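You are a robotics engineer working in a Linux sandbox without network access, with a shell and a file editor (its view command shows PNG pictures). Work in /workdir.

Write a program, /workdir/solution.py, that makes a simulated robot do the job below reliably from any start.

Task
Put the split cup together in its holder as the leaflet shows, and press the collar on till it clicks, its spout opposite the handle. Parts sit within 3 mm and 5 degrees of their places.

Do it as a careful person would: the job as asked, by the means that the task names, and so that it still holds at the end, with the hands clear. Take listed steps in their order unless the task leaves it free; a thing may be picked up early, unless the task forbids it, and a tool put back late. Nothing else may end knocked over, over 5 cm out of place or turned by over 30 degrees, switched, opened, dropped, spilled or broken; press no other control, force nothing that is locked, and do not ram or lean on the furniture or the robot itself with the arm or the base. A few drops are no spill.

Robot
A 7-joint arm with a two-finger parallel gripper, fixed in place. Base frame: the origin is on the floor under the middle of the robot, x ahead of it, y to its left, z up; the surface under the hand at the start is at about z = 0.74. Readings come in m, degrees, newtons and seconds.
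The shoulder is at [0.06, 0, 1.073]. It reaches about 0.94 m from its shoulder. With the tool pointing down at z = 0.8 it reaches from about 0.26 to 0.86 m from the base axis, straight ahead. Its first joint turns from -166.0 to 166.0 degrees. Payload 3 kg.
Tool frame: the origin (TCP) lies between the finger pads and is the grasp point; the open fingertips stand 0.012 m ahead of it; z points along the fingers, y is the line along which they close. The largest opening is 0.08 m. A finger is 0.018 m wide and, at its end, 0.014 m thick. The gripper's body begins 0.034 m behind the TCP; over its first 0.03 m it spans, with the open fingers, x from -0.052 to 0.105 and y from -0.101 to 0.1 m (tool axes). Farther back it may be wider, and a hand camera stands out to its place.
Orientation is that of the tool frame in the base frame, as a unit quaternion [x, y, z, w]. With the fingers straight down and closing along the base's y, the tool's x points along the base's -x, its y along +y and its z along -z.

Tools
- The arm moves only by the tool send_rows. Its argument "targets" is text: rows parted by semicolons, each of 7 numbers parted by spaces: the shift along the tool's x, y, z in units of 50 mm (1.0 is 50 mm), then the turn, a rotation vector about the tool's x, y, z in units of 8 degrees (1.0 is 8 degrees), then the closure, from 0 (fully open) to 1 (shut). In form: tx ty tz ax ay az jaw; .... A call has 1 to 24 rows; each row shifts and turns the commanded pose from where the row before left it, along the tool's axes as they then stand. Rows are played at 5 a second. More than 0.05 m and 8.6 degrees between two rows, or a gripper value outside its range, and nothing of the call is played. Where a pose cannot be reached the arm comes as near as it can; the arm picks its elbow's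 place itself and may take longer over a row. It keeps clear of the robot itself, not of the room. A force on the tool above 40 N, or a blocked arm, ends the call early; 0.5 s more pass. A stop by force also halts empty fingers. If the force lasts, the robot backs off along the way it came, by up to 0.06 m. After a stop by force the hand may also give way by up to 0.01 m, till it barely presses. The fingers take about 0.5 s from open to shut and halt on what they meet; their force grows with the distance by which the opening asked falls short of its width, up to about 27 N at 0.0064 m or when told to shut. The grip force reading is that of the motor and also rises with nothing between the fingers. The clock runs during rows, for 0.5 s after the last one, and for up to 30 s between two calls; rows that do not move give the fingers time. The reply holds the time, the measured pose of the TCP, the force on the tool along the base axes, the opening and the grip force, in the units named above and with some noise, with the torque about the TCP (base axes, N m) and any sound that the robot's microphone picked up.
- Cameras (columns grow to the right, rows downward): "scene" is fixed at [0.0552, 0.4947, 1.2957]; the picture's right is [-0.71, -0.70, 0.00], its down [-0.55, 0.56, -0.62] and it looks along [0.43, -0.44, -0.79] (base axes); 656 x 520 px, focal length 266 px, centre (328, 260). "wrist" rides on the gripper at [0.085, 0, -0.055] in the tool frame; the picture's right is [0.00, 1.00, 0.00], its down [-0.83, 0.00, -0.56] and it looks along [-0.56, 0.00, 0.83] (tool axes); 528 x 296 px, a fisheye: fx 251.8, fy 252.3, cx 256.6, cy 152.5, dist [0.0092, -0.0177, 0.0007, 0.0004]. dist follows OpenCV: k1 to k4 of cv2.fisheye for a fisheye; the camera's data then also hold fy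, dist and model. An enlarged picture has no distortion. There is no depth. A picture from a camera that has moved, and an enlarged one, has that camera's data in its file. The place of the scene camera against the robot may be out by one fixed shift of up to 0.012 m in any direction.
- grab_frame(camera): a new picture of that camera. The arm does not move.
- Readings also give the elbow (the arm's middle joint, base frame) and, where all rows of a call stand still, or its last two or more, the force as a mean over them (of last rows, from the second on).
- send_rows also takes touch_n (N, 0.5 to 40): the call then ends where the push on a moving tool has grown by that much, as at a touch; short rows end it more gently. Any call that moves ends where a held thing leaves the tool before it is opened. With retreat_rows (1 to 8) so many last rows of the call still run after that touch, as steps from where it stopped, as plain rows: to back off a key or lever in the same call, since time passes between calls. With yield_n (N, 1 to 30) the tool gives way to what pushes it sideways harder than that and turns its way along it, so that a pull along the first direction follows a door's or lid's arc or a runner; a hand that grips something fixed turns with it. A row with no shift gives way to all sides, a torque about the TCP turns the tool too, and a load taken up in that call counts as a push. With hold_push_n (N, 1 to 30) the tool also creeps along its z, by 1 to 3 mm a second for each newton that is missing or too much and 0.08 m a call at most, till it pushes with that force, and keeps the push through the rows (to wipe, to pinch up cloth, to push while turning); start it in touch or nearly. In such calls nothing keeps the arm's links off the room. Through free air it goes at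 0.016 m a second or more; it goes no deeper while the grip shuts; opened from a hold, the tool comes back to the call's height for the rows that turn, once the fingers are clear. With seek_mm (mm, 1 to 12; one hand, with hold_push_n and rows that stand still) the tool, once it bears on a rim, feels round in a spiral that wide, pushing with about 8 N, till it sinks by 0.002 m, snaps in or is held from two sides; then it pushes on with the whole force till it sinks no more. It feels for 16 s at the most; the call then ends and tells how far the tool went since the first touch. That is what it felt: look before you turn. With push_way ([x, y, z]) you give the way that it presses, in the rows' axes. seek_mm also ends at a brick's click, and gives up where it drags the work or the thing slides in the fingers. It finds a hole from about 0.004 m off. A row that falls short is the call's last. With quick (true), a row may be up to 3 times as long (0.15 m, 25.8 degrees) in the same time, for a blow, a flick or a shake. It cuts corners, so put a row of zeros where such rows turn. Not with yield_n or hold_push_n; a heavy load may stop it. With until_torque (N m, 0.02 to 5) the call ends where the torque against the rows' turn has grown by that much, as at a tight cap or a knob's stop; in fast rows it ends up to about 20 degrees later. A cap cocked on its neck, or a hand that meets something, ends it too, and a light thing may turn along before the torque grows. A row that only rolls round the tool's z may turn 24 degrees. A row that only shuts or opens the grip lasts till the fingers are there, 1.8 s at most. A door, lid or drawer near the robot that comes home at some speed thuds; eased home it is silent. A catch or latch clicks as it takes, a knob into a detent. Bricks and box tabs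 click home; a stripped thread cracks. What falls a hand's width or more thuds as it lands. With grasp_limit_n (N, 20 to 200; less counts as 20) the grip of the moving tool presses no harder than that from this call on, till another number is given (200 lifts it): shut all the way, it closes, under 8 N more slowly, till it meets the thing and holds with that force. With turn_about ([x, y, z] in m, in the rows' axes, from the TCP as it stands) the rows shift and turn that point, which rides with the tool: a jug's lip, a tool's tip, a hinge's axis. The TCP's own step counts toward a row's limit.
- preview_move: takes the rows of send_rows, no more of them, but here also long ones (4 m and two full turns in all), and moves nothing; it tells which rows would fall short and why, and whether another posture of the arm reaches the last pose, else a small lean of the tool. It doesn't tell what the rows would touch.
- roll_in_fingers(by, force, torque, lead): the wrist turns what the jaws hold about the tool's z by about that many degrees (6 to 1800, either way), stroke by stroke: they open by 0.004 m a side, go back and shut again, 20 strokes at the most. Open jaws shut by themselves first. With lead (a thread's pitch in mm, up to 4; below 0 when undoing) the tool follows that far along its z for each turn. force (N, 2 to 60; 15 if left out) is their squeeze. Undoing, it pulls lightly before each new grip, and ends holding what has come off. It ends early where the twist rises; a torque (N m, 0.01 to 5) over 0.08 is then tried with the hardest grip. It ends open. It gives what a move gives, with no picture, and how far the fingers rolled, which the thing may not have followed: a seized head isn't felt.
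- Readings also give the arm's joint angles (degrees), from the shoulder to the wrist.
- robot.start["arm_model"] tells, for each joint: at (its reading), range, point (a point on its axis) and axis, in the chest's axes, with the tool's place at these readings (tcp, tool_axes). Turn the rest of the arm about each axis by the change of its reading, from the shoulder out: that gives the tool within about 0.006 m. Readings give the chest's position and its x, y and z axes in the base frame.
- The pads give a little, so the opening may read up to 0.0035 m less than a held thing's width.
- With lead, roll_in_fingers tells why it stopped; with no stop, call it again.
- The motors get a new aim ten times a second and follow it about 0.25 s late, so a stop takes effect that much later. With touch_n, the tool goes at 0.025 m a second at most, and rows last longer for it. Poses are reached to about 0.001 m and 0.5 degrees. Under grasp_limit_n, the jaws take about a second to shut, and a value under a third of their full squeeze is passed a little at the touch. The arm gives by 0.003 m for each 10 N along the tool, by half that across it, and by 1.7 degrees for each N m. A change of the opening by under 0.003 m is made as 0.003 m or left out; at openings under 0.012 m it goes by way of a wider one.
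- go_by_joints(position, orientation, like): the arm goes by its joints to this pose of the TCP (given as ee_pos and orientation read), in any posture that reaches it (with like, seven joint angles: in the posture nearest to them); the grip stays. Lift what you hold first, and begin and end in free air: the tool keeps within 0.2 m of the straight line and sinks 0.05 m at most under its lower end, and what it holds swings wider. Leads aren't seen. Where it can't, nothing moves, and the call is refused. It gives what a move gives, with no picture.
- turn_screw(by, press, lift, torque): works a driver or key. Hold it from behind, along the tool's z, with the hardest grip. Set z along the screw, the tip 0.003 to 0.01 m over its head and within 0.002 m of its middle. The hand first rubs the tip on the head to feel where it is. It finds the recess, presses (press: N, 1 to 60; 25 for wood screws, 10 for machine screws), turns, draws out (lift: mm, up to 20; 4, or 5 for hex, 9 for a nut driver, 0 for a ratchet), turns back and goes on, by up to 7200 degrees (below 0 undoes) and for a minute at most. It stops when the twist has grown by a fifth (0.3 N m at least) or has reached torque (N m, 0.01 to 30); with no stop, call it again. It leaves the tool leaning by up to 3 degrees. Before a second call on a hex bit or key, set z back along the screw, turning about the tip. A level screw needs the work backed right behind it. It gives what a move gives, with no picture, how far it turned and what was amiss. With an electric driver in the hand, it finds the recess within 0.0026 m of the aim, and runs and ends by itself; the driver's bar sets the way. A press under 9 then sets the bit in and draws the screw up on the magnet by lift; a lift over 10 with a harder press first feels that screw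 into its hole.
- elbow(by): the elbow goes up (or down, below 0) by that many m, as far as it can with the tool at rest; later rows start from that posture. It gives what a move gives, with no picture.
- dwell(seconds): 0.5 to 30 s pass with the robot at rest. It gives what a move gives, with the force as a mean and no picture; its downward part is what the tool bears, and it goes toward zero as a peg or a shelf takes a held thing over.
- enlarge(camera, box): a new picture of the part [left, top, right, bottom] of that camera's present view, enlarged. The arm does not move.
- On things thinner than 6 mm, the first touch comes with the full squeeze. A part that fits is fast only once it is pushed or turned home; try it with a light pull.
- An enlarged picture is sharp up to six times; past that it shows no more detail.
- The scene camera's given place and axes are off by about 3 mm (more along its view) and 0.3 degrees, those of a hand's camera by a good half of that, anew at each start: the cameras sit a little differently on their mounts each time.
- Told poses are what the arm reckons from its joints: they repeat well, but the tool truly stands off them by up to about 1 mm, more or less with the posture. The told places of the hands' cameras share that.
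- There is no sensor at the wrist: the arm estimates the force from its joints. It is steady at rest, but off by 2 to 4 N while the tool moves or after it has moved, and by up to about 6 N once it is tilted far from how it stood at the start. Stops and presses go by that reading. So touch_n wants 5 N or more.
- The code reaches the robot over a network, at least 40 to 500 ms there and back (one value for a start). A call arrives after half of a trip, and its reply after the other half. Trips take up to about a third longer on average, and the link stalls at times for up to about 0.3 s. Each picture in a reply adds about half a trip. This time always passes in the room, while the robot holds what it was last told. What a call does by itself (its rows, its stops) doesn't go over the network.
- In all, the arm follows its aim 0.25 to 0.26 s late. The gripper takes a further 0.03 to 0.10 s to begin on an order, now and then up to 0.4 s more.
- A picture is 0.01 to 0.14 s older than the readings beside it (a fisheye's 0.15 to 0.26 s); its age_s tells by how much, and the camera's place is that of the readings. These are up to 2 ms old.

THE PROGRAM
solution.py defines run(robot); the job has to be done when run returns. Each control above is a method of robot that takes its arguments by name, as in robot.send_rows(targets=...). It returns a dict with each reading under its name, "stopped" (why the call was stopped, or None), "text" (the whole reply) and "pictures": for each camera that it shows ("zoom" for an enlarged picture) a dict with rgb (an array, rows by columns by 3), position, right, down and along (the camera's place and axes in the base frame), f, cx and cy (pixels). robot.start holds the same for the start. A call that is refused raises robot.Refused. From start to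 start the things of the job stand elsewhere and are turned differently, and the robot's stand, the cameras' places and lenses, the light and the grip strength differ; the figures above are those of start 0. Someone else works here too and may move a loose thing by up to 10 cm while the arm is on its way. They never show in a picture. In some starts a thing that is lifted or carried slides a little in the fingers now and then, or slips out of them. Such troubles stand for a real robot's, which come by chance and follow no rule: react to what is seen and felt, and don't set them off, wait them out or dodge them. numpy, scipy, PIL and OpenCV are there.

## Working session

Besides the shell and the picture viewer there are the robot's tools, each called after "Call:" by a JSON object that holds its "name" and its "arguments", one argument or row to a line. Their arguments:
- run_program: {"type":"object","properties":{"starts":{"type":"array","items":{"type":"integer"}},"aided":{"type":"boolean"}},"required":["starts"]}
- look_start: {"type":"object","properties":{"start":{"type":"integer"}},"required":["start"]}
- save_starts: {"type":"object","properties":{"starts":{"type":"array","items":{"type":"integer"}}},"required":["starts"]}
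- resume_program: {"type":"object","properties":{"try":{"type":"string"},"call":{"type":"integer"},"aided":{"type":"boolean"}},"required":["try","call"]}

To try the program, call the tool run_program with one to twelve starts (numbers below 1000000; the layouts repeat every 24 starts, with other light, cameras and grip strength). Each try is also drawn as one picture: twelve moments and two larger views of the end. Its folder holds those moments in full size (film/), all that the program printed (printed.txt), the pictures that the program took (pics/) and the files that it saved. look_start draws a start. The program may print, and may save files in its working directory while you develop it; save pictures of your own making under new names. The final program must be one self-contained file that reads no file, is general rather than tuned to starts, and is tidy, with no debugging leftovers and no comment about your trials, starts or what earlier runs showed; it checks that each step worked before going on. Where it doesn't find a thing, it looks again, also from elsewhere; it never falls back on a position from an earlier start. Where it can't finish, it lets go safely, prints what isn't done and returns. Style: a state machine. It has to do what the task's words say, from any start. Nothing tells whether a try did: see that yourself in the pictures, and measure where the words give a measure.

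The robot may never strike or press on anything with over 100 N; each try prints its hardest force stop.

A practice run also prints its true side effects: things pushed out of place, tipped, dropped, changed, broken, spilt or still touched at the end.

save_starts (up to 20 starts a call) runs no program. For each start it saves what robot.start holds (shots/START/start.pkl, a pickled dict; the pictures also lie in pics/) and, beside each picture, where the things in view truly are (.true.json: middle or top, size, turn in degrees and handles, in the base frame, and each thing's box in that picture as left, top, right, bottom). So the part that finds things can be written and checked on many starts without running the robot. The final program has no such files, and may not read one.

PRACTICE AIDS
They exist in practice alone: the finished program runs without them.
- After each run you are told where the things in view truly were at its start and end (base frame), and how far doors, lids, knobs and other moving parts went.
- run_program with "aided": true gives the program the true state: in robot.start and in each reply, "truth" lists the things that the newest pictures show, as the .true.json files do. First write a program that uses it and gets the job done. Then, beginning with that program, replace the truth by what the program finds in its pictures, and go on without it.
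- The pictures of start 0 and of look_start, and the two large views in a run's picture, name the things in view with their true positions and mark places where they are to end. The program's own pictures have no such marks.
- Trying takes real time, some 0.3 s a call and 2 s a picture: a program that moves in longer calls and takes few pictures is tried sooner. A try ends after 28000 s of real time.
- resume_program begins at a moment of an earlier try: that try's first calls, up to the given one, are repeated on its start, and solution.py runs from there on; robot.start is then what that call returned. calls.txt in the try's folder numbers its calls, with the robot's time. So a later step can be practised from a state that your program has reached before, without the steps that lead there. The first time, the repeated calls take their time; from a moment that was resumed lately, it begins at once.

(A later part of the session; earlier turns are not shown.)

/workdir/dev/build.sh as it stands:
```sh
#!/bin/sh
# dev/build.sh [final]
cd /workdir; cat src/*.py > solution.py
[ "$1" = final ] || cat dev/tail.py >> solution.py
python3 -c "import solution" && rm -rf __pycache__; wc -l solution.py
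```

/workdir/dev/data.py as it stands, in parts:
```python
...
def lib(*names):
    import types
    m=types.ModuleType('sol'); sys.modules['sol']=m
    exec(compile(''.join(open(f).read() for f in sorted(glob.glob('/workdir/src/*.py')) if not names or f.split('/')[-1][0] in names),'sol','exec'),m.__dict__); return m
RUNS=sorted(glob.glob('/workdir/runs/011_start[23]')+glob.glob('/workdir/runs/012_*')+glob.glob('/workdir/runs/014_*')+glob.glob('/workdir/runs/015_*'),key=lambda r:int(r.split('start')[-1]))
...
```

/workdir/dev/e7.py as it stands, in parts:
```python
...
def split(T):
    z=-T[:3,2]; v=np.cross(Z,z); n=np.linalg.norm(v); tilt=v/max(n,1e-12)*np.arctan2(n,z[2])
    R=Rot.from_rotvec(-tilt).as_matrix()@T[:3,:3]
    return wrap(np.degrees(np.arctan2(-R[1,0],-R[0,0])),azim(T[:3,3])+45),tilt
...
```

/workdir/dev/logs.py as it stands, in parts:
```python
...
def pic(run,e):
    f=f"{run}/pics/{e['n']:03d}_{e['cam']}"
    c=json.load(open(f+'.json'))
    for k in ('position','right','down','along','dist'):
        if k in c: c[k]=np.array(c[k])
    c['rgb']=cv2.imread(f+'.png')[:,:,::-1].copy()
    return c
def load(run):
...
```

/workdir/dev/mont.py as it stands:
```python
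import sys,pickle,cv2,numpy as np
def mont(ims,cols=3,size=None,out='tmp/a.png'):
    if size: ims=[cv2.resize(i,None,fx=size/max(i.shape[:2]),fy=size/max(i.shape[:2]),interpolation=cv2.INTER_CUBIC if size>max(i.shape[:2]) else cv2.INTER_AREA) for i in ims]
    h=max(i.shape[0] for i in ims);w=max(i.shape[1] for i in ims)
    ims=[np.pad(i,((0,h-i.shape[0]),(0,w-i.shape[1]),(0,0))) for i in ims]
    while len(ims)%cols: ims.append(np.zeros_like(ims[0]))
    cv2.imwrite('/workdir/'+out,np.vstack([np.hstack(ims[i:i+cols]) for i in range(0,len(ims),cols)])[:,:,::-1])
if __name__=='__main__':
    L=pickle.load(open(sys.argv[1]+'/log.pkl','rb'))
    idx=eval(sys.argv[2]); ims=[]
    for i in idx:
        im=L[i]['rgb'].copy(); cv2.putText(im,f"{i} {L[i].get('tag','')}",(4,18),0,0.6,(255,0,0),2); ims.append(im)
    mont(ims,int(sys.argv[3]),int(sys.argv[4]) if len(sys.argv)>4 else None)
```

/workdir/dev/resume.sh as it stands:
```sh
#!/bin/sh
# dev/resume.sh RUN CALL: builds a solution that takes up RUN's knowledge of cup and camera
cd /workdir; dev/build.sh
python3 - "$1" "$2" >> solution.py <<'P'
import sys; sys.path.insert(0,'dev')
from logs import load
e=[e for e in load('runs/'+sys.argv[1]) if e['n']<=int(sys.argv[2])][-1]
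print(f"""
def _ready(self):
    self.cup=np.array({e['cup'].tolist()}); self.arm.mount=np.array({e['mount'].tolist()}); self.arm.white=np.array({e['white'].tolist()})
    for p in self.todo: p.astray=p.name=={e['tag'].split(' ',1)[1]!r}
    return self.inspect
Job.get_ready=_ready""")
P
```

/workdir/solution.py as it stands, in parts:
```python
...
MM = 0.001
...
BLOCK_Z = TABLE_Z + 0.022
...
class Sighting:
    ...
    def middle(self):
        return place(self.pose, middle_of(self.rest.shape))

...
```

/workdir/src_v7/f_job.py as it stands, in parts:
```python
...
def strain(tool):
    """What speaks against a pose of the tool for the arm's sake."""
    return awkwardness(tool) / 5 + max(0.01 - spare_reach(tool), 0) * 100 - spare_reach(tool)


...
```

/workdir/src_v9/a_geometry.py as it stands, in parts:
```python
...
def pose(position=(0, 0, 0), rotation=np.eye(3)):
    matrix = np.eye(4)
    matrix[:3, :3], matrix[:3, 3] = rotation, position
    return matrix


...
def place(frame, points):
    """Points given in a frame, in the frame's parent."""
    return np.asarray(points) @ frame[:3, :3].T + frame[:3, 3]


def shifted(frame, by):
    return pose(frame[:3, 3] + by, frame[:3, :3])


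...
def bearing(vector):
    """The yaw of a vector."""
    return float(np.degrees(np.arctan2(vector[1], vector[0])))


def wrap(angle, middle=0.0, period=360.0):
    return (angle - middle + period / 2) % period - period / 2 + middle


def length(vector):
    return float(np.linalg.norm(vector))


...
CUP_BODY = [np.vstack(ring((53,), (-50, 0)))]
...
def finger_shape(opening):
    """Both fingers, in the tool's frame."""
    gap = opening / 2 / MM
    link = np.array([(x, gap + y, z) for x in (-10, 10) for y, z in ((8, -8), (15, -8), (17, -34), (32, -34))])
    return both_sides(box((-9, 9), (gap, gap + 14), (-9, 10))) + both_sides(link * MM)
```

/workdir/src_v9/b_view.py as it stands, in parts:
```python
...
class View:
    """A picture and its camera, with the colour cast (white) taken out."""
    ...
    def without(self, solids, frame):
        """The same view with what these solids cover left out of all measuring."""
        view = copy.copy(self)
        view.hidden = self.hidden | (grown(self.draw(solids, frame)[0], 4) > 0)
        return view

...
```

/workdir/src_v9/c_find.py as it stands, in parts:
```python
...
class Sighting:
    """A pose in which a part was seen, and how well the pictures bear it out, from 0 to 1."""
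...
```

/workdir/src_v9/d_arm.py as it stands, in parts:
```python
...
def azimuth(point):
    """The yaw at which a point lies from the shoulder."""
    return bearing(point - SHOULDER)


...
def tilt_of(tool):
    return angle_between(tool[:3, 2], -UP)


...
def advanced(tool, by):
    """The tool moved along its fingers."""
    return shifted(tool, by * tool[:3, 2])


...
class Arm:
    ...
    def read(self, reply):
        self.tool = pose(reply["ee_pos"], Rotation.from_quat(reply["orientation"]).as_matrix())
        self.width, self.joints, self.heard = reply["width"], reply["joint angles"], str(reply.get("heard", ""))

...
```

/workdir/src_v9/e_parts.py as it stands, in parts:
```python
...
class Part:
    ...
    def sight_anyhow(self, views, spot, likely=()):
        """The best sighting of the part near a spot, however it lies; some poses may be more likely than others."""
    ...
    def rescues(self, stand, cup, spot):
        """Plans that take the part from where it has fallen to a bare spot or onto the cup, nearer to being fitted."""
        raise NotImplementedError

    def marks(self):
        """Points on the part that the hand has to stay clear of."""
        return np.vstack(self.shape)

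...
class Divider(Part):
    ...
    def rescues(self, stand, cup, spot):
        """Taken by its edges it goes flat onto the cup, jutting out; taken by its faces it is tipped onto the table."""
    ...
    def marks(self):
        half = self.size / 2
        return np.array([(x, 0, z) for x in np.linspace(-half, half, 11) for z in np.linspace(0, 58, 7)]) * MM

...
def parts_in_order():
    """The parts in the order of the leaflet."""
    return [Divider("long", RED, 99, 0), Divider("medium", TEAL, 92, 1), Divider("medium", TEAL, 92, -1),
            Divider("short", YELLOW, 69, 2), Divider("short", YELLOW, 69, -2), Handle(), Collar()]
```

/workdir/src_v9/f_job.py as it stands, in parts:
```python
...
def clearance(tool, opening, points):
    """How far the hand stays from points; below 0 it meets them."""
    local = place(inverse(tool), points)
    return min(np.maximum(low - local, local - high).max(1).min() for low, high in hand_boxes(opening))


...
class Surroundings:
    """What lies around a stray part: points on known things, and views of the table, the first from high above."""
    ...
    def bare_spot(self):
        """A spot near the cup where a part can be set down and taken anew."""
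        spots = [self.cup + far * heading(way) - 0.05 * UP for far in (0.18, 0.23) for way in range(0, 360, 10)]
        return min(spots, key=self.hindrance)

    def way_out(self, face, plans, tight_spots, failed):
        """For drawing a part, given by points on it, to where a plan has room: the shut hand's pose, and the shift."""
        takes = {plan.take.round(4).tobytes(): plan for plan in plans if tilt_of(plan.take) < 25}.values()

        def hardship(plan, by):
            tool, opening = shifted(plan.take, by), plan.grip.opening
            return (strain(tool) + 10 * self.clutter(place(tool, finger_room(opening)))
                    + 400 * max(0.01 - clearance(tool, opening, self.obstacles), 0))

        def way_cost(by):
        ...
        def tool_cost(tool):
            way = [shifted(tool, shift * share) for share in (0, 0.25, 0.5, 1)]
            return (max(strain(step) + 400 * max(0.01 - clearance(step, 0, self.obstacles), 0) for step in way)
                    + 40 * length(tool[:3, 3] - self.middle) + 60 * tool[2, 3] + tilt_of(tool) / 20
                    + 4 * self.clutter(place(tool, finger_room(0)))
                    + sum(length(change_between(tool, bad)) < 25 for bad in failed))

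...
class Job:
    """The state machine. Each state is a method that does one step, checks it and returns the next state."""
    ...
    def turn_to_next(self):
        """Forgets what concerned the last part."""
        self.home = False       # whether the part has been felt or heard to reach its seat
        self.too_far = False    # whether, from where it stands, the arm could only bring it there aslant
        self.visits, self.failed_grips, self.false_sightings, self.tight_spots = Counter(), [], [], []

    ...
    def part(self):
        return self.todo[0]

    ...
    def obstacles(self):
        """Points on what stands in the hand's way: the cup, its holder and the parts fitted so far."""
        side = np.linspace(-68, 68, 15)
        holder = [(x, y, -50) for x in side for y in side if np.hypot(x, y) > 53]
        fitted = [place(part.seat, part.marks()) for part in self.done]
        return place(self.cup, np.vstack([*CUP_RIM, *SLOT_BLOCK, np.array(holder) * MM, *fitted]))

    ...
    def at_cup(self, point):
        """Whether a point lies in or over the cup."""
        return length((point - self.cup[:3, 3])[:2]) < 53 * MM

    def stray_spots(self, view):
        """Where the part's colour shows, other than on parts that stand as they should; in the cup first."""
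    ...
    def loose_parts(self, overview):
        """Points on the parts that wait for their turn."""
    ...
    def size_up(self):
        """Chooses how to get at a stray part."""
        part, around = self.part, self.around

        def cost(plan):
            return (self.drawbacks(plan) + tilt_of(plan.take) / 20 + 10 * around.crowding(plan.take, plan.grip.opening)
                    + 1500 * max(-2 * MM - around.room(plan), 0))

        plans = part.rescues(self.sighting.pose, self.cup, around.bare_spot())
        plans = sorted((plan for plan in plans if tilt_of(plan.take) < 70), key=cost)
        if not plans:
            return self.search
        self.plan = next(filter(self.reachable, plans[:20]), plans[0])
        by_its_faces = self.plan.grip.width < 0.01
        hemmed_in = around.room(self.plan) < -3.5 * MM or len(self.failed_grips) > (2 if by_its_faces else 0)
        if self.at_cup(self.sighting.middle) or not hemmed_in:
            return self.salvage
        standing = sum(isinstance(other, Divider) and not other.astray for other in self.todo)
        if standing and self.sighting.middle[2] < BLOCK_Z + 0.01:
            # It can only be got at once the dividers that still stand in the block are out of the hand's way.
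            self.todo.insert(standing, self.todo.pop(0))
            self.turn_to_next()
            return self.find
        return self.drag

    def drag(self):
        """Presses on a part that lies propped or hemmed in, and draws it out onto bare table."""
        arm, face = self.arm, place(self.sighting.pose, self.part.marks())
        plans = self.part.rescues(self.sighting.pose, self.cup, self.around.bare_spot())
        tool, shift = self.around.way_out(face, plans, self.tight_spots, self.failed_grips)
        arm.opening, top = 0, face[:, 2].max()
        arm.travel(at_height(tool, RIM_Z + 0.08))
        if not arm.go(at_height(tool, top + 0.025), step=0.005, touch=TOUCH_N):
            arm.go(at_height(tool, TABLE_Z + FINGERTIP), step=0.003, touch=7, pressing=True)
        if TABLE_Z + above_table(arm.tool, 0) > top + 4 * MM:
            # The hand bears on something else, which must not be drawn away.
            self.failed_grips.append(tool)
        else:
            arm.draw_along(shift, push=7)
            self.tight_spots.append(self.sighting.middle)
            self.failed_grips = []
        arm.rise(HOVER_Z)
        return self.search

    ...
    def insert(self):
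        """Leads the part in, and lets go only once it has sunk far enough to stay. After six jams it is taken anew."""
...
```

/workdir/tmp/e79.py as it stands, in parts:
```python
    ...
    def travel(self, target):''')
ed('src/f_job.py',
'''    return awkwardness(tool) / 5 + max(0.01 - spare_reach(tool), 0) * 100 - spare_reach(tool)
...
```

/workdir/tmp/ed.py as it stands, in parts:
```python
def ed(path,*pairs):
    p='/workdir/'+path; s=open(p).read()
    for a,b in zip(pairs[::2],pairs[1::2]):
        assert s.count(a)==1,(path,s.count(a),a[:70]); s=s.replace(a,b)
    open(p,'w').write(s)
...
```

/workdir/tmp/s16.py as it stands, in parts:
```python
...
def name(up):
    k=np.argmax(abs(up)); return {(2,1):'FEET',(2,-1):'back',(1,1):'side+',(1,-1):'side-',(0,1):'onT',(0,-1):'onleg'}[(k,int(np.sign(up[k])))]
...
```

```bash
cd /workdir && for f in runs/0[7-9]*/out.txt runs/1*/out.txt; do awk -v f=$f '/^scoop/{s=1;l=$2" "$4;x="";next} s&&/^   /{x=x" "substr($0,1,60);next} s{print f,l,"->",$1,x; s=0}' $f; done | cut -c1-200; sed -n 185,203p runs/100_start461/calls.txt; ls runs/100_start461/film; ls runs/100_start461/pics | sed -n 1,200p | grep -v json | tr '\n' ' '
```

```text
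runs/075_start10/out.txt short #24 -> stand_up 
runs/076_start27/out.txt medium #123 -> stand_up 
runs/076_start30/out.txt short #186 -> stand_up 
runs/076_start31/out.txt long #75 -> stand_up 
runs/076_start33/out.txt short #262 -> stand_up 
runs/076_start34/out.txt short #129 -> stand_up 
runs/076_start35/out.txt short #121 -> stand_up 
runs/076_start38/out.txt short #190 -> stand_up 
runs/076_start42/out.txt medium #76 -> stand_up     STOP stopped in row 3: the force on the tool passed its l
runs/076_start45/out.txt short #150 -> stand_up 
runs/079_start25/out.txt short #171 -> stand_up 
runs/079_start26/out.txt short #207 -> stand_up 
runs/079_start28/out.txt medium #198 -> stand_up 
runs/079_start30/out.txt short #150 -> stand_up 
runs/079_start31/out.txt long #156 -> recover     OFF [-4.4, -14.0, 4.7, -10.2, -0.1, 0.1] [-141.1, -13.3, 
runs/079_start31/out.txt long #184 -> recover     OFF [1.0, -14.0, 4.8, -9.8, -0.3, 0.4] [-141.5, -14.0, 16
runs/079_start31/out.txt long #212 -> recover     OFF [0.1, -13.9, 5.4, -9.8, -0.4, 0.4] [-142.1, -14.0, 16
runs/079_start31/out.txt long #239 -> recover     OFF [0.3, -13.6, 5.3, -10.0, -0.3, 0.5] [-142.1, -13.9, 1
runs/079_start31/out.txt long #266 -> recover     OFF [1.1, -14.1, 5.1, -10.1, -0.2, 0.3] [-141.2, -14.0, 1
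runs/079_start31/out.txt long #294 -> recover     OFF [0.3, -14.3, 4.9, -9.9, -0.2, 0.3] [-141.6, -13.8, 16
runs/079_start31/out.txt long #322 -> recover     OFF [0.0, -14.0, 5.2, -10.2, -0.2, 0.3] [-141.3, -13.9, 1
runs/079_start31/out.txt long #349 -> recover     OFF [0.5, -14.6, 5.1, -9.8, -0.2, 0.3] [-141.5, -13.9, 16
runs/079_start31/out.txt long #377 -> recover     OFF [0.1, -13.6, 5.2, -9.9, -0.3, 0.1] [-141.4, -13.9, 16
runs/079_start31/out.txt long #404 -> recover     OFF [0.3, -13.8, 5.3, -9.8, -0.2, 0.6] [-141.5, -14.0, 16
runs/079_start31/out.txt long #431 -> recover     OFF [1.2, -13.7, 5.4, -10.1, -0.4, 0.3] [-141.2, -14.1, 1
runs/079_start31/out.txt long #458 -> recover     OFF [0.1, -13.0, 5.0, -10.1, -0.2, 0.5] [-141.1, -14.0, 1
runs/079_start31/out.txt long #486 -> recover     OFF [1.0, -14.0, 4.7, -10.0, -0.2, 0.2] [-141.6, -13.9, 1
runs/079_start31/out.txt long #513 -> recover     OFF [0.6, -13.7, 4.6, -9.9, 0.0, 0.5] [-141.5, -13.9, 163
runs/079_start31/out.txt long #541 -> recover     OFF [-0.2, -13.5, 5.4, -9.9, -0.3, 0.5] [-141.7, -13.9, 1
runs/079_start31/out.txt long #569 -> recover     OFF [0.0, -14.3, 5.1, -10.0, -0.2, 0.5] [-141.1, -13.9, 1
runs/079_start33/out.txt short #157 -> stand_up 
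runs/079_start34/out.txt short #135 -> stand_up 
runs/079_start35/out.txt short #122 -> stand_up 
runs/079_start37/out.txt short #220 -> stand_up 
runs/079_start38/out.txt short #223 -> stand_up 
runs/079_start39/out.txt medium #76 -> stand_up 
runs/080_start31/out.txt long #23 -> recover     OFF [0.7, -13.7, 5.0, -10.0, -0.6, 0.4] [-141.5, -14.1, 1
runs/080_start31/out.txt long #52 -> recover     OFF [0.6, -13.9, 4.7, -10.0, 0.1, 0.2] [-141.0, -13.9, 16
runs/080_start31/out.txt long #81 -> recover     OFF [0.8, -14.0, 4.4, -9.9, -0.2, 0.2] [-141.4, -13.9, 16
runs/080_start31/out.txt long #110 -> recover     OFF [0.3, -13.6, 4.7, -10.0, -0.2, 0.6] [-141.3, -13.9, 1
runs/080_start31/out.txt long #139 -> recover     OFF [-0.1, -13.9, 5.3, -9.9, -0.5, 0.4] [-141.5, -13.9, 1
runs/080_start31/out.txt long #167 -> recover     OFF [1.3, -14.0, 5.4, -10.1, -0.3, 0.3] [-141.6, -14.1, 1
runs/080_start31/out.txt long #195 -> recover     OFF [0.4, -14.3, 5.3, -10.1, -0.0, 0.3] [-141.2, -13.9, 1
runs/080_start31/out.txt long #223 -> recover     OFF [0.9, -13.7, 5.3, -9.9, -0.2, 0.5] [-141.9, -13.9, 16
runs/080_start31/out.txt long #251 -> recover     OFF [0.0, -13.7, 5.4, -9.9, -0.2, 0.5] [-141.4, -13.9, 16
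runs/080_start31/out.txt long #280 -> recover     OFF [0.7, -14.0, 5.4, -9.8, -0.4, 0.4] [-141.4, -14.0, 16
runs/080_start31/out.txt long #308 -> recover     OFF [0.8, -14.0, 5.2, -10.1, -0.3, 0.1] [-141.2, -14.1, 1
runs/080_start31/out.txt long #336 -> recover     OFF [0.6, -13.9, 4.8, -10.1, -0.1, 0.5] [-141.6, -13.9, 1
runs/080_start31/out.txt long #364 -> recover     OFF [0.5, -13.6, 5.2, -9.9, -0.2, 0.3] [-141.2, -14.0, 16
runs/080_start31/out.txt long #392 -> recover     OFF [0.7, -13.3, 5.7, -9.9, -0.2, 0.5] [-141.1, -14.1, 16
runs/080_start31/out.txt long #421 -> recover     OFF [0.6, -13.7, 4.7, -10.1, -0.1, 0.4] [-141.1, -13.9, 1
runs/080_start31/out.txt long #449 -> recover     OFF [0.2, -14.0, 5.4, -10.1, -0.1, 0.4] [-141.3, -14.0, 1
runs/081_start31/out.txt long #23 -> stand_up 
runs/082_start37/out.txt short #218 -> stand_up 
runs/082_start49/out.txt short #163 -> stand_up 
runs/082_start50/out.txt long #97 -> stand_up 
runs/082_start51/out.txt short #129 -> stand_up 
runs/082_start55/out.txt short #204 -> stand_up 
runs/082_start57/out.txt short #144 -> stand_up 
runs/082_start59/out.txt long #77 -> stand_up 
runs/082_start62/out.txt long #180 -> stand_up 
runs/082_start65/out.txt short #159 -> stand_up 
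runs/082_start67/out.txt short #155 -> stand_up 
runs/082_start69/out.txt short #168 -> stand_up 
runs/082_start70/out.txt long #171 -> stand_up 
runs/091_start4109/out.txt long #78 -> stand_up 
runs/097_start426/out.txt long #48 -> stand_up 
runs/098_start438/out.txt short #182 -> stand_up 
runs/100_start461/out.txt long #192 -> back_off     STOP stopped in row 2: the force on the tool passed its l
runs/100_start461/out.txt long #241 -> stand_up 
185 338.0 s send_rows
186 339.5 s send_rows
187 341.8 s send_rows
188 342.8 s send_rows
189 346.9 s send_rows
190 348.2 s send_rows
191 349.3 s send_rows
192 350.4 s send_rows
193 350.6 s preview_move
194 350.8 s preview_move
195 351.9 s send_rows
196 354.0 s send_rows
197 358.5 s send_rows
198 359.8 s send_rows
199 360.7 s send_rows
200 362.6 s send_rows
201 363.7 s send_rows
202 364.8 s send_rows
203 365.9 s send_rows
00_0s.png
01_27s.png
02_62s.png
03_92s.png
04_119s.png
05_150s.png
06_200s.png
07_248s.png
08_317s.png
09_396s.png
10_524s.png
11_618s.png
000_scene.png 000_wrist.png 003_wrist.png 006_wrist.png 007_wrist.png 009_zoom.png 012_zoom.png 016_zoom.png 018_zoom.png 021_wrist.png 023_zoom.png 028_zoom.png 032_zoom.png 037_zoom.png 039_wrist.png 042_zoom.png 044_zoom.png 047_zoom.png 051_wrist.png 053_zoom.png 058_zoom.png 062_zoom.png 064_zoom.png 065_zoom.png 077_zoom.png 079_wrist.png 082_zoom.png 087_zoom.png 090_zoom.png 093_zoom.png 094_zoom.png 107_zoom.png 109_wrist.png 112_zoom.png 116_zoom.png 120_zoom.png 122_zoom.png 123_zoom.png 134_zoom.png 136_wrist.png 138_zoom.png 143_zoom.png 146_zoom.png 149_zoom.png 150_zoom.png 162_zoom.png 164_wrist.png 167_zoom.png 169_zoom.png 171_zoom.png 185_wrist.png 188_zoom.png 190_zoom.png 192_zoom.png 205_wrist.png 207_zoom.png 209_zoom.png 212_zoom.png 241_wrist.png 244_zoom.png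 246_zoom.png 248_zoom.png 259_wrist.png 261_zoom.png 264_zoom.png 266_zoom.png 297_zoom.png 300_zoom.png 304_zoom.png 305_zoom.png 314_zoom.png 316_wrist.png 318_zoom.png 323_zoom.png 326_zoom.png 329_zoom.png 330_zoom.png 340_zoom.png 342_wrist.png 344_zoom.png 348_zoom.png 351_zoom.png 353_zoom.png 354_zoom.png 369_zoom.png 379_zoom.png 
```

```bash
cd /workdir && python3 - <<'E'
import cv2,glob
fs=['runs/100_start461/pics/003_wrist.png','runs/100_start461/pics/006_wrist.png']
ims=[cv2.resize(cv2.imread(f),None,fx=2.2,fy=2.2,interpolation=cv2.INTER_CUBIC) for f in fs[1:]]
cv2.imwrite('tmp/leaf.png',cv2.vconcat(ims))
E
ls pics tmp/*.png | head -60; for f in runs/0[7-9]*/out.txt runs/1*/out.txt; do awk -v f=$f '/^size_up/{s=1;l=$2" "$4;next} s&&/^   /{next} s{if($1=="find")print f,l,"->",$1,$2; s=0}' $f; done
```

```text
tmp/a.png
tmp/b.png
tmp/collar.png
tmp/cup.png
tmp/handle.png
tmp/leaf.png
tmp/lk.png
tmp/m423.png
tmp/scene0.png
tmp/scene1.png
tmp/scene2.png
tmp/scene3.png
tmp/sheet.png
tmp/wrist0.png
tmp/wrist1.png

pics:
runs/076_start26/out.txt short #110 -> find short
runs/079_start25/out.txt short #108 -> find short
runs/079_start26/out.txt short #128 -> find short
runs/079_start28/out.txt medium #110 -> find short
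runs/079_start31/out.txt long #38 -> find medium
runs/079_start37/out.txt short #124 -> find short
runs/082_start37/out.txt short #134 -> find short
runs/082_start49/out.txt short #110 -> find short
runs/082_start62/out.txt long #40 -> find medium
runs/082_start65/out.txt short #110 -> find short
runs/082_start70/out.txt long #39 -> find medium
runs/098_start438/out.txt short #113 -> find short
runs/100_start461/out.txt long #38 -> find medium
```

View /workdir/tmp/leaf.png

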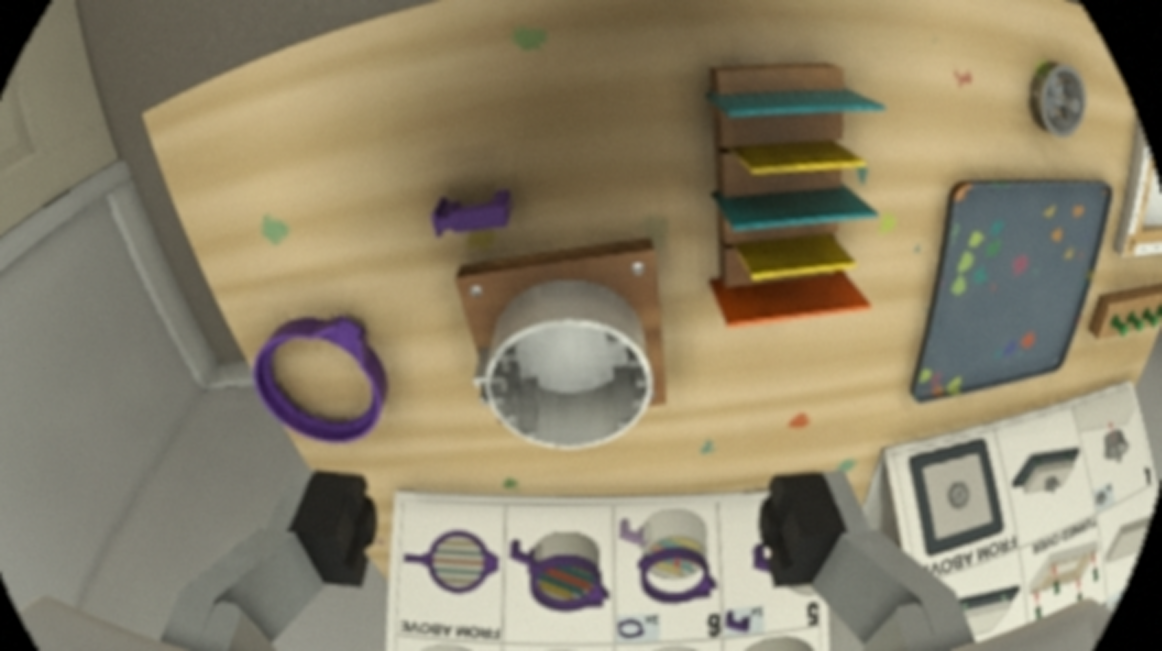

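```bash
cd /workdir && cat dev/logs.py; cat dev/drop.py; for r in 079_start28 079_start31 082_start62 082_start70 100_start461; do echo $r; grep -n -B3 -A3 -m1 '^size_up' runs/$r/out.txt | cut -c1-150; done; ls tmp/s*.py | tr '\n' ' '
```

```text
import sys,pickle,json,glob,cv2,numpy as np
sys.path.insert(0,'/workdir/dev')
from mont import mont
def pic(run,e):
    f=f"{run}/pics/{e['n']:03d}_{e['cam']}"
    c=json.load(open(f+'.json'))
    for k in ('position','right','down','along','dist'):
        if k in c: c[k]=np.array(c[k])
    c['rgb']=cv2.imread(f+'.png')[:,:,::-1].copy()
    return c
def load(run):
    L=pickle.load(open(run+'/log.pkl','rb'))
    files=sorted(glob.glob(run+'/pics/*.png'),key=lambda f:int(f.split('/')[-1].split('_')[0]))
    files=[f for f in files if not f.split('/')[-1].startswith('000')]
    if len(files)==len(L)+1: files=files[1:]
    if len(files)==len(L):
        for e,f in zip(L,files): e['n']=int(f.split('/')[-1].split('_')[0])
    else: print('count mismatch',run,len(files),len(L))
    return L
if __name__=='__main__':
    ims=[]
    for spec in sys.argv[3:]:
        run,tags=spec.split(':'); L=load(run)
        for tag in tags.split(','):
            k=0
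            if '#' in tag: tag,k=tag.split('#'); k=int(k)
            e=[e for e in L if e['tag'].startswith(tag)][k]
            im=pic(run,e)['rgb']; cv2.putText(im,f"{run[-7:]} {e['tag']}",(4,18),0,0.6,(255,0,0),2); ims.append(im)
    mont(ims,int(sys.argv[1]),int(sys.argv[2]))
# practice harness: lets one part go in mid-carry. DROP=(names, stop afterwards)
_rows=Arm.rows; _D={}
def _rows2(self,poses):
    t=_rows(self,poses); j=_ST['job']
    if 'rng' not in _D:
        _D['rng']=g=np.random.default_rng(int(abs(self.first_tool[:3,3]).sum()*1e4)); _D['k']=DROP[0][g.integers(len(DROP[0]))]; _D['f']=g.uniform(*DROP[2])
    if _ST['state'].startswith('align') and len(j.done)==_D['k'] and 'done' not in _D and len(poses)>3:
        R=[r.split() for r in t.split('; ')]; k=int(_D['f']*len(R)); _D['done']=1
        for r in R[k:]: r[6]='%.3f'%(1-(j.plan.grip.width+.004)/.08)
        t='; '.join(' '.join(r) for r in R); print('   OFF DROP',j.part.name,k,len(R))
    return t
Arm.rows=_rows2
if DROP[1]:
    _find=Job.find
    def _find2(self):
        if 'done' not in _D: return _find(self)
        _ST['state']='dropped'
        for b,l in [(0,.17),(0,-.17),(0,0)]: self.overlook(self.cup[:3,3],b,l); self.arm.look()
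        self.arm.look([box((-220,220),(-170,170),(-68,))],pose(self.cup[:3,3],turn(z=azimuth(self.cup[:3,3])+90)))
    Job.find=_find2
079_start28
74-find medium divider #102 t153 Q [35.7, 50.0, 51.5, 91.5, -43.7, 60.7, -80.3]
75-search medium divider #102 t153 Q [35.7, 50.0, 51.5, 91.5, -43.7, 60.7, -80.3]
76-   sight t91 n1 [99.0, 717.0, 741.0] 98.0 0.83
77:size_up medium divider #110 t168 Q [42.7, 55.3, 58.3, 86.2, -49.4, 66.9, -76.5]
78-   plan [20.0, 10.0, 29.0] w 0.058 tilt 0.0 goal [217.0, 675.0, 810.0]
79-find short divider #111 t168 Q [42.7, 55.3, 58.3, 86.2, -49.4, 66.9, -76.5]
80-   sight t1 n91 [23.0, 755.0, 783.0] 2.0 0.93
079_start31
23-find long divider #30 t38
24-search long divider #30 t38
25-   sight t87 n177 [375.0, 373.0, 741.0] -170.0 0.92
26:size_up long divider #38 t52 Q [-38.7, 46.1, 85.5, 136.6, -58.7, 57.2, -62.5]
27-   plan [-20.0, 10.0, 29.0] w 0.058 tilt 0.0 goal [525.0, 288.0, 810.0]
28-find medium divider #39 t52 Q [-38.7, 46.1, 85.5, 136.6, -58.7, 57.2, -62.5]
29-   sight t1 n89 [372.0, 445.0, 783.0] 100.0 0.77
082_start62
24-find long divider #32 t54
25-search long divider #32 t54
26-   sight t90 n179 [477.0, 471.0, 741.0] -130.0 0.83
27:size_up long divider #40 t72 Q [-12.6, 47.8, 67.4, 109.8, -51.9, 60.5, -70.1]
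28-   plan [50.0, 5.0, 29.0] w 0.058 tilt 30.0 goal [542.0, 376.0, 810.0]
29-find medium divider #41 t72 Q [-12.6, 47.8, 67.4, 109.8, -51.9, 60.5, -70.1]
30-   sight t1 n89 [359.0, 427.0, 783.0] 146.0 0.92
082_start70
24-find long divider #31 t47
25-search long divider #31 t47
26-   sight t61 n29 [462.0, 425.0, 755.0] 45.0 0.86
27:size_up long divider #39 t63 Q [-21.5, 46.5, 72.2, 117.7, -53.6, 58.9, -67.8]
28-   plan [20.0, 10.0, 29.0] w 0.058 tilt 29.0 goal [542.0, 376.0, 810.0]
29-find medium divider #40 t63 Q [-21.5, 46.5, 72.2, 117.7, -53.6, 58.9, -67.8]
30-   sight t1 n89 [348.0, 357.0, 783.0] 159.0 0.93
100_start461
22-find long divider #30 t46
23-search long divider #30 t46
24-   sight t90 n1 [16.0, 605.0, 741.0] 173.0 0.78
25:size_up long divider #38 t62 Q [42.1, 32.5, 52.8, 115.0, -34.3, 49.4, -79.5]
26-   plan [50.0, 5.0, 29.0] w 0.058 tilt 40.0 goal [167.0, 599.0, 810.0]
27-find medium divider #39 t62 Q [42.1, 32.5, 52.8, 115.0, -34.3, 49.4, -79.5]
28-   sight t1 n89 [3.0, 428.0, 783.0] 180.0 0.89
tmp/s1.py tmp/s10.py tmp/s11.py tmp/s12.py tmp/s13.py tmp/s14.py tmp/s15.py tmp/s16.py tmp/s17.py tmp/s18.py tmp/s19.py tmp/s2.py tmp/s20.py tmp/s21.py tmp/s22.py tmp/s23.py tmp/s24.py tmp/s25.py tmp/s26.py tmp/s27.py tmp/s3.py tmp/s4.py tmp/s5.py tmp/s6.py tmp/s7.py tmp/s8.py tmp/s9.py tmp/st.py 
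```

```bash
cd /workdir && cat > tmp/s28.py <<'E'
import sys,json,cv2,glob,io,contextlib,re,pickle,numpy as np
sys.path[:0]=['/workdir','/workdir/dev']
exec(''.join(open(f).read() for f in sorted(glob.glob('/workdir/src/*.py'))))
from logs import load,pic
from mont import mont
from multiprocessing import Pool
cv2.setNumThreads(1)
CASES=[('079_start28',110,2),('079_start31',38,0),('082_start62',40,0),('082_start70',39,0),('100_start461',38,0),('076_start26',110,3),('079_start25',108,3),('079_start26',128,3),('079_start37',124,3),('082_start37',134,3),('082_start49',110,3),('082_start65',110,3),('098_start438',113,3)]
def getview(run,e): return View(pic(run,e),e['white'],place(pose(e['p'],e['R']),e['mount'])).without(finger_shape(e['width']),pose(e['p'],e['R']))
def build(c):
    run,n,k=c; run='runs/'+run; L=load(run)
    S=[i for i,e in enumerate(L) if e['tag'].startswith('search')]; i=S[0]
    T=L[i:i+4]; j=Job.__new__(Job); P=parts_in_order(); j.todo,j.done=P[k:],P[:k]; j.cup=T[0]['cup']; j.turn_to_next()
    over=getview(run,T[0]); spot=j.stray_spots(over)[0]; mid=j.cup[:3,3]
    views=[getview(run,e) for e in T[1:]]; views=[v.without(CUP_BODY,j.cup) if (spot-mid)[:2]@(v.origin-mid)[:2]<0 else v for v in views]
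    j.sighting=j.part.sight_anyhow(views,spot); lp=j.loose_parts(over)
    return dict(run=run,T=T,k=k,cup=j.cup,pose=j.sighting.pose,score=j.sighting.score,loose=lp,spot=spot)
if __name__=='__main__':
    with Pool() as p: R=p.map(build,CASES,1)
    pickle.dump(R,open('tmp/hemmed.pkl','wb'))
    ims=[]
    for r in R:
        im=pic(r['run'],r['T'][0])['rgb']; cv2.putText(im,r['run'][5:],(4,18),0,.6,(255,0,0),2); ims.append(im); print(r['run'],round(r['score'],2),len(r['loose']))
    cv2.imwrite('tmp/a.png',cv2.vconcat([cv2.hconcat([i[:,:,::-1] for i in (ims+ims[:2])[k:k+3]]) for k in range(0,15,3)]))
E
time python3 tmp/s28.py
```

```text
runs/079_start28 0.83 4
runs/079_start31 0.92 6
runs/082_start62 0.83 6
runs/082_start70 0.86 6
runs/100_start461 0.78 6
runs/076_start26 0.82 3
runs/079_start25 0.83 3
runs/079_start26 0.89 3
runs/079_start37 0.9 3
runs/082_start37 0.86 3
runs/082_start49 0.77 3
runs/082_start65 0.76 3
runs/098_start438 0.86 3
real	0m27.778s
user	0m50.034s
sys	0m1.216s
```

View /workdir/tmp/a.png

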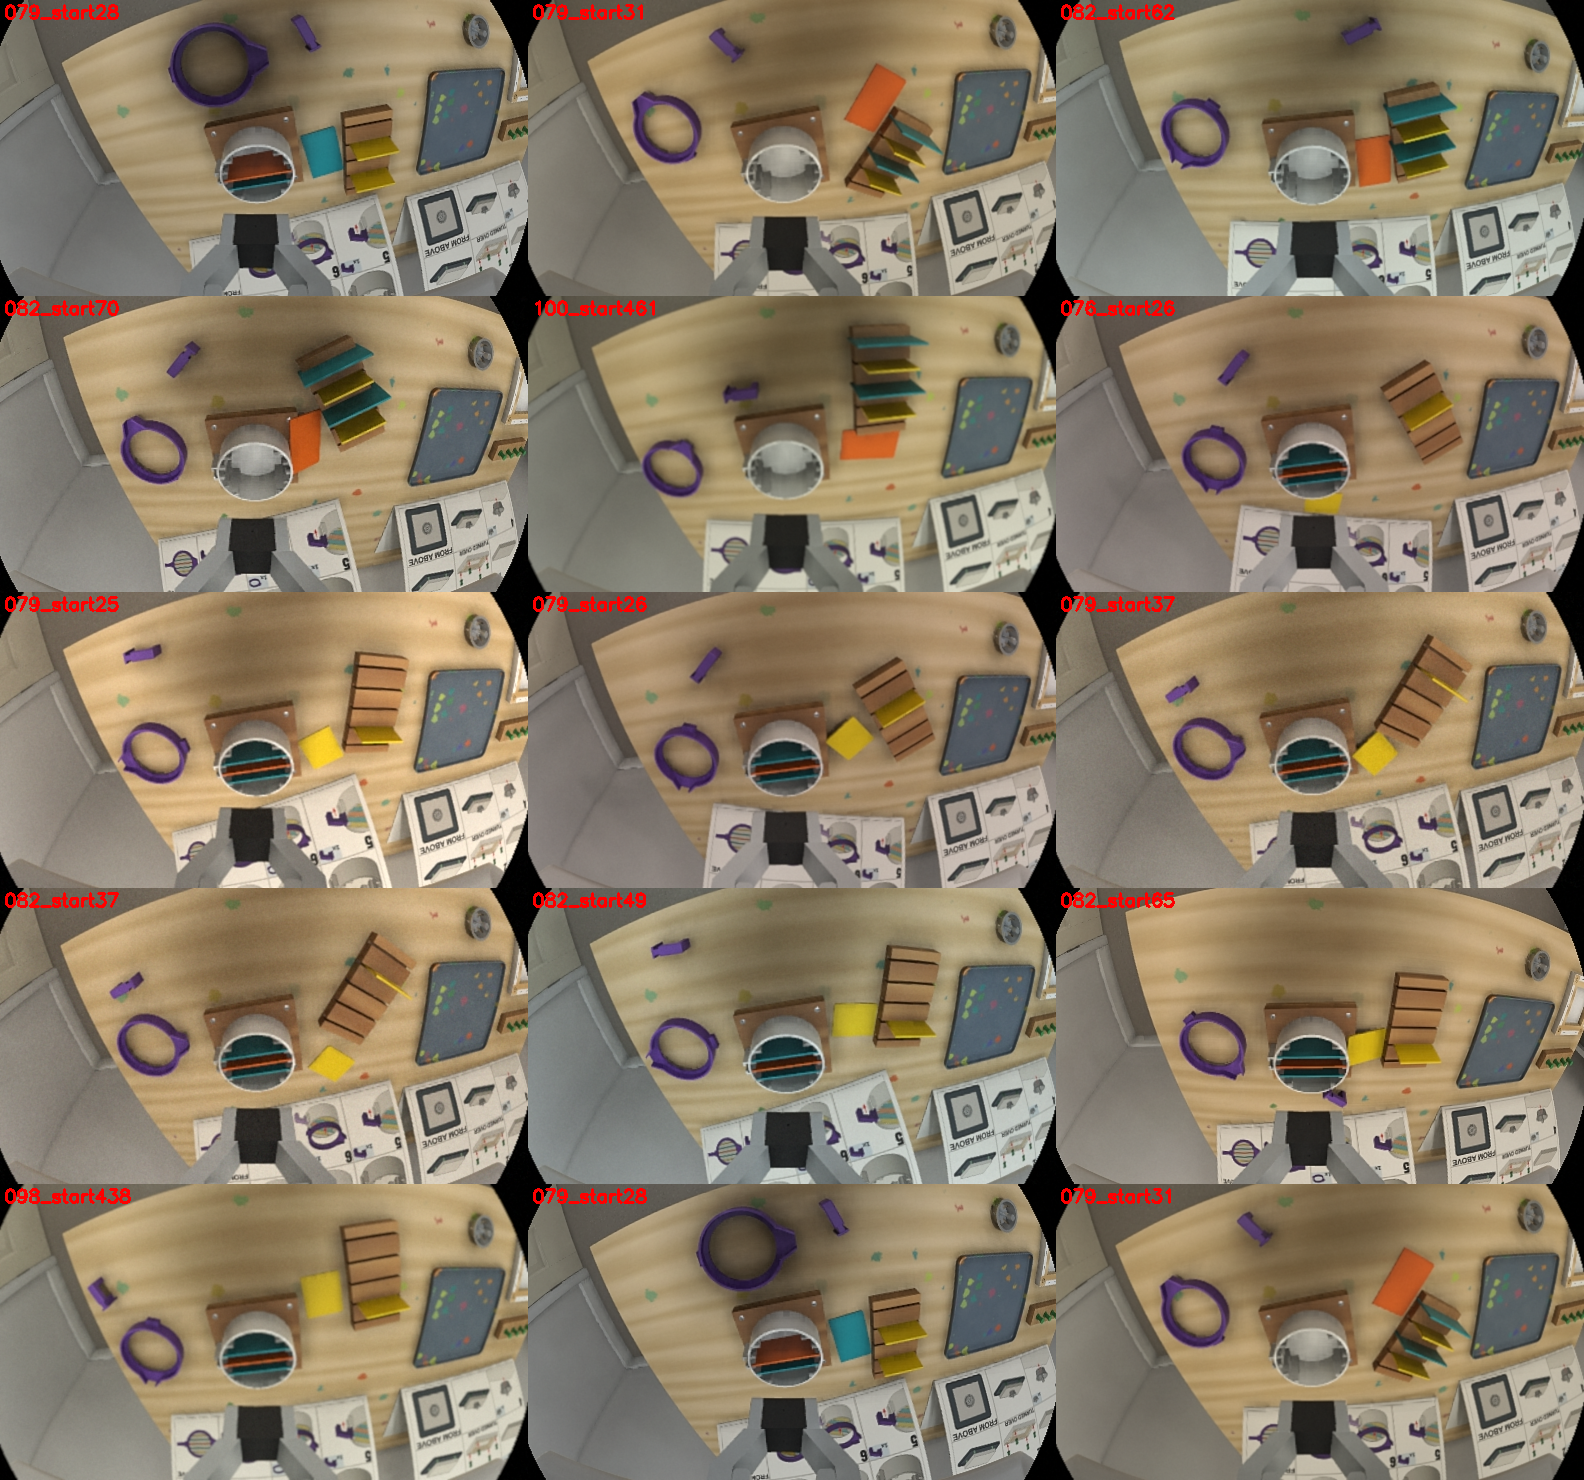

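```bash
cd /workdir && cat > tmp/s29.py <<'E'
exec(open('/workdir/tmp/s28.py').read().split("def build")[0])
R=pickle.load(open('tmp/hemmed.pkl','rb'))
def one(r):
    run,T,k=r['run'],r['T'],r['k']; j=Job.__new__(Job); P=parts_in_order(); j.todo,j.done=P[k:],P[:k]; j.cup=r['cup']; j.turn_to_next()
    part=j.part; views=[getview(run,e) for e in T]; s=Sighting(replace(part.rest,shape=part.shape),r['pose'],r['score'])
    out=[]
    for lp in (r['loose'],r['loose'][:2]):
        ar=Surroundings(np.vstack([j.obstacles(),*lp]),views,s,j.cup)
        face=place(s.pose,part.marks()); plans=part.rescues(s.pose,j.cup,ar.bare_spot())
        tool,shift=ar.way_out(face,plans,[],[])
        cl=[round(clearance(shifted(tool,shift*f),0,ar.obstacles)*1000) for f in (0,.25,.5,.75,1)]
        out.append('cl %s shift %.0f@%.0f tilt %.0f off %.0f'%(cl,length(shift)*1000,wrap(bearing(shift)-azimuth(s.middle)),tilt_of(tool),length((advanced(tool,.012)[:3,3]-s.middle)[:2])*1000))
    return run[5:]+' '+part.name[:3]+' | '+' | '.join(out)
if __name__=='__main__':
    with Pool() as p: print(*p.map(one,R,1),sep='\n')
E
time python3 tmp/s29.py
```

```text
079_start28 med | cl [-9, -7, -1, -1, -3] shift 140@-177 tilt 0 off 9 | cl [17, 17, 17, 15, 15] shift 140@-177 tilt 0 off 20
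079_start31 lon | cl [1, 11, 21, 31, 41] shift 80@130 tilt 0 off 29 | cl [29, 29, 29, 29, 29] shift 40@-180 tilt 0 off 10
082_start62 lon | cl [-2, 2, 9, 18, 21] shift 80@2 tilt 12 off 29 | cl [10, 15, 16, 21, 29] shift 80@2 tilt 12 off 29
082_start70 lon | cl [0, 0, 0, 7, 20] shift 120@23 tilt 0 off 14 | cl [3, 6, 9, 16, 28] shift 120@23 tilt 12 off 14
100_start461 lon | cl [10, 20, 29, 29, 29] shift 60@26 tilt 0 off 25 | cl [29, 31, 37, 44, 50] shift 40@36 tilt 0 off 7
076_start26 sho | cl [15, 16, 14, 9, 4] shift 60@112 tilt 12 off 17 | cl [30, 17, -6, -20, -20] shift 120@142 tilt 0 off 18
079_start25 sho | cl [0, -8, 0, 0, 7] shift 160@-177 tilt 12 off 15 | cl [10, 10, 10, 10, 18] shift 160@-177 tilt 0 off 18
079_start26 sho | cl [3, 3, 3, 3, 3] shift 20@26 tilt 0 off 15 | cl [14, 16, 18, 19, 21] shift 20@26 tilt 0 off 16
079_start37 sho | cl [8, 18, 27, 30, 27] shift 40@73 tilt 0 off 16 | cl [8, 18, 27, 35, 35] shift 40@73 tilt 0 off 16
082_start37 sho | cl [9, 14, 20, 25, 30] shift 60@132 tilt 12 off 18 | cl [13, 18, 14, 14, 17] shift 60@132 tilt 12 off 17
082_start49 sho | cl [3, 4, -1, 19, 24] shift 120@-168 tilt 0 off 18 | cl [11, 17, 22, 27, 29] shift 120@-168 tilt 0 off 7
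082_start65 sho | cl [-3, -3, -3, -3, -3] shift 20@8 tilt 0 off 17 | cl [0, 1, 1, 2, 3] shift 20@38 tilt 12 off 6
098_start438 sho | cl [5, 9, 4, 4, 22] shift 100@-164 tilt 0 off 10 | cl [13, 25, 29, 29, 29] shift 100@-164 tilt 0 off 7
real	0m42.062s
user	1m19.111s
sys	0m0.162s
```

```bash
cd /workdir/tmp && python3 - <<'E'
from ed import ed
ed('src/f_job.py',
'''    def way_out(self, face, plans, tight_spots, failed):
''','''    def leeway(self, tool, shift):
        """How far the shut hand stays from known things all along a shift."""
        return min(clearance(shifted(tool, shift * share), 0, self.obstacles) for share in (0, 0.25, 0.5, 1))

    def way_out(self, face, plans, tight_spots, failed):
''',
'''            way = [shifted(tool, shift * share) for share in (0, 0.25, 0.5, 1)]
            return (max(strain(step) + 400 * max(0.01 - clearance(step, 0, self.obstacles), 0) for step in way)
''','''            return (max(strain(tool), strain(shifted(tool, shift))) + 400 * max(0.01 - self.leeway(tool, shift), 0)
''',
'''        if self.at_cup(self.sighting.middle) or not hemmed_in:
            return self.salvage
        standing = sum(isinstance(other, Divider) and not other.astray for other in self.todo)
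        if standing and self.sighting.middle[2] < BLOCK_Z + 0.01:
            # It can only be got at once the dividers that still stand in the block are out of the hand's way.
            self.todo.insert(standing, self.todo.pop(0))
            self.turn_to_next()
            return self.find
        return self.drag
''','''        return self.drag if hemmed_in and not self.at_cup(self.sighting.middle) else self.salvage
''',
'''        arm.opening, top = 0, face[:, 2].max()
''','''        standing = next((other for other in self.todo if isinstance(other, Divider) and not other.astray), None)
        barred = self.around.leeway(tool, shift) < -3 * MM or self.visits[self.drag] > 4
        if standing and self.sighting.middle[2] < BLOCK_Z + 0.01 and (barred or standing.name == self.part.name):
            # A divider from the block goes first if it is of the same step, or if nothing else makes room for the hand.
            self.todo.insert(0, self.todo.pop(self.todo.index(standing)))
            self.turn_to_next()
            return self.find
        arm.opening, top = 0, face[:, 2].max()
''')
E
cd .. && awk 'length>120' src/*.py; grep -n "grab_frame" runs/100_start461/calls.txt | sed -n 4,7p;  grep -n "grab_frame" runs/082_start62/calls.txt | sed -n 4,7p; grep -n "grab_frame" runs/082_start70/calls.txt | sed -n 4,7p; grep -n "grab_frame" runs/079_start31/calls.txt | sed -n 4,7p; grep -n "grab_frame" runs/079_start28/calls.txt | sed -n 4,12p; dev/resume.sh 100_start461 39; tail -4 solution.py | cut -c1-100
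```

```text
17:17 26.8 s grab_frame
32:32 50.8 s grab_frame
41:41 71.5 s grab_frame
64:64 108.0 s grab_frame
17:17 28.1 s grab_frame
34:34 59.5 s grab_frame
44:44 85.8 s grab_frame
70:70 131.3 s grab_frame
17:17 24.9 s grab_frame
33:33 51.4 s grab_frame
43:43 76.1 s grab_frame
66:66 114.2 s grab_frame
17:17 22.1 s grab_frame
32:32 41.9 s grab_frame
42:42 65.0 s grab_frame
65:65 96.9 s grab_frame
17:17 23.7 s grab_frame
27:27 39.4 s grab_frame
37:37 56.9 s grab_frame
63:63 94.2 s grab_frame
87:87 131.0 s grab_frame
104:104 157.1 s grab_frame
113:113 175.3 s grab_frame
137:137 211.7 s grab_frame
161:161 247.7 s grab_frame
1813 solution.py
    self.cup=np.array([[0.9999995560111603, -0.0009423255712644669, 0.0, 0.15478508222119985], [0.00
    for p in self.todo: p.astray=p.name=='long divider'
    return self.inspect
Job.get_ready=_ready
```

```bash
cd /workdir && dev/resume.sh 100_start461 32
```

```text
1813 solution.py
```

Call:
{"name": "resume_program", "arguments": {
  "try": "100_start461",
  "call": 32
}}

```text
start 461: the program ran to its end; ended at 450 s after 226 calls; force stops 0; side effects: none; picture: runs/101_start461/film.png
truly, at the start (base frame, m): short divider middle [0.003, 0.524, 0.775], turned 0.0 degrees; medium divider middle [0.003, 0.428, 0.775], turned 0.0 degrees; long divider middle [0.004, 0.556, 0.775], turned 0.0 degrees; medium divider middle [0.003, 0.492, 0.775], turned 0.0 degrees; short divider middle [0.003, 0.46, 0.775], turned 0.0 degrees; slide-in handle middle [0.198, 0.479, 0.756], turned 177.0 degrees; spout collar middle [0.36, 0.595, 0.752], turned 44.0 degrees; split cup body middle [0.159, 0.587, 0.777], turned 0.0 degrees; slotted block middle [0.003, 0.492, 0.751], turned 0.0 degrees; split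 cup leaflet middle [0.158, 0.872, 0.873], turned -9.0 degrees
truly, at the end (base frame, m): short divider middle [0.155, 0.553, 0.779], turned -180.0 degrees; medium divider middle [0.155, 0.571, 0.779], turned 0.0 degrees; long divider middle [0.155, 0.587, 0.779], turned 0.0 degrees; medium divider middle [0.154, 0.604, 0.779], turned 0.0 degrees; short divider middle [0.155, 0.621, 0.779], turned 0.0 degrees; slide-in handle middle [0.231, 0.588, 0.782], turned 0.0 degrees; spout collar middle [0.151, 0.587, 0.812], turned -1.0 degrees; split cup body middle [0.159, 0.587, 0.777], turned 0.0 degrees; slotted block middle [0.003, 0.491, 0.751], turned 0.0 degrees; split cup leaflet middle [0.158, 0.872, 0.873], turned -9.0 degrees
Done: the dividers and the handle are in their seats, and the collar has clicked. END t450 calls 226
```

```bash
cd /workdir && dev/resume.sh 082_start62 34
```

```text
1813 solution.py
```

Call:
{"name": "resume_program", "arguments": {
  "try": "082_start62",
  "call": 34
}}

```text
start 62: the program ran to its end; ended at 505 s after 228 calls; force stops 0; side effects: none; picture: runs/102_start62/film.png
truly, at the start (base frame, m): short divider middle [0.413, 0.507, 0.775], turned -35.0 degrees; medium divider middle [0.359, 0.428, 0.775], turned -35.0 degrees; long divider middle [0.431, 0.533, 0.775], turned -35.0 degrees; medium divider middle [0.395, 0.481, 0.775], turned -35.0 degrees; short divider middle [0.377, 0.454, 0.775], turned -35.0 degrees; slide-in handle middle [0.341, 0.304, 0.756], turned -21.0 degrees; spout collar middle [0.614, 0.206, 0.752], turned 178.0 degrees; split cup body middle [0.528, 0.373, 0.777], turned -45.0 degrees
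truly, at the end (base frame, m): short divider middle [0.501, 0.352, 0.779], turned 136.0 degrees; medium divider middle [0.537, 0.388, 0.779], turned 136.0 degrees; long divider middle [0.525, 0.376, 0.779], turned 136.0 degrees; medium divider middle [0.513, 0.364, 0.779], turned 136.0 degrees; short divider middle [0.547, 0.402, 0.779], turned 136.0 degrees; slide-in handle middle [0.58, 0.324, 0.782], turned -44.0 degrees; spout collar middle [0.522, 0.38, 0.812], turned -44.0 degrees; split cup body middle [0.528, 0.374, 0.777], turned -44.0 degrees; slotted block middle [0.396, 0.481, 0.751], turned -34.0 degrees; split cup leaflet middle [0.703, 0.574, 0.873], turned -50.0 degrees
Done: the dividers and the handle are in their seats, and the collar has clicked. END t505 calls 228
```

```bash
cd /workdir && dev/resume.sh 082_start70 33
```

```text
1813 solution.py
```

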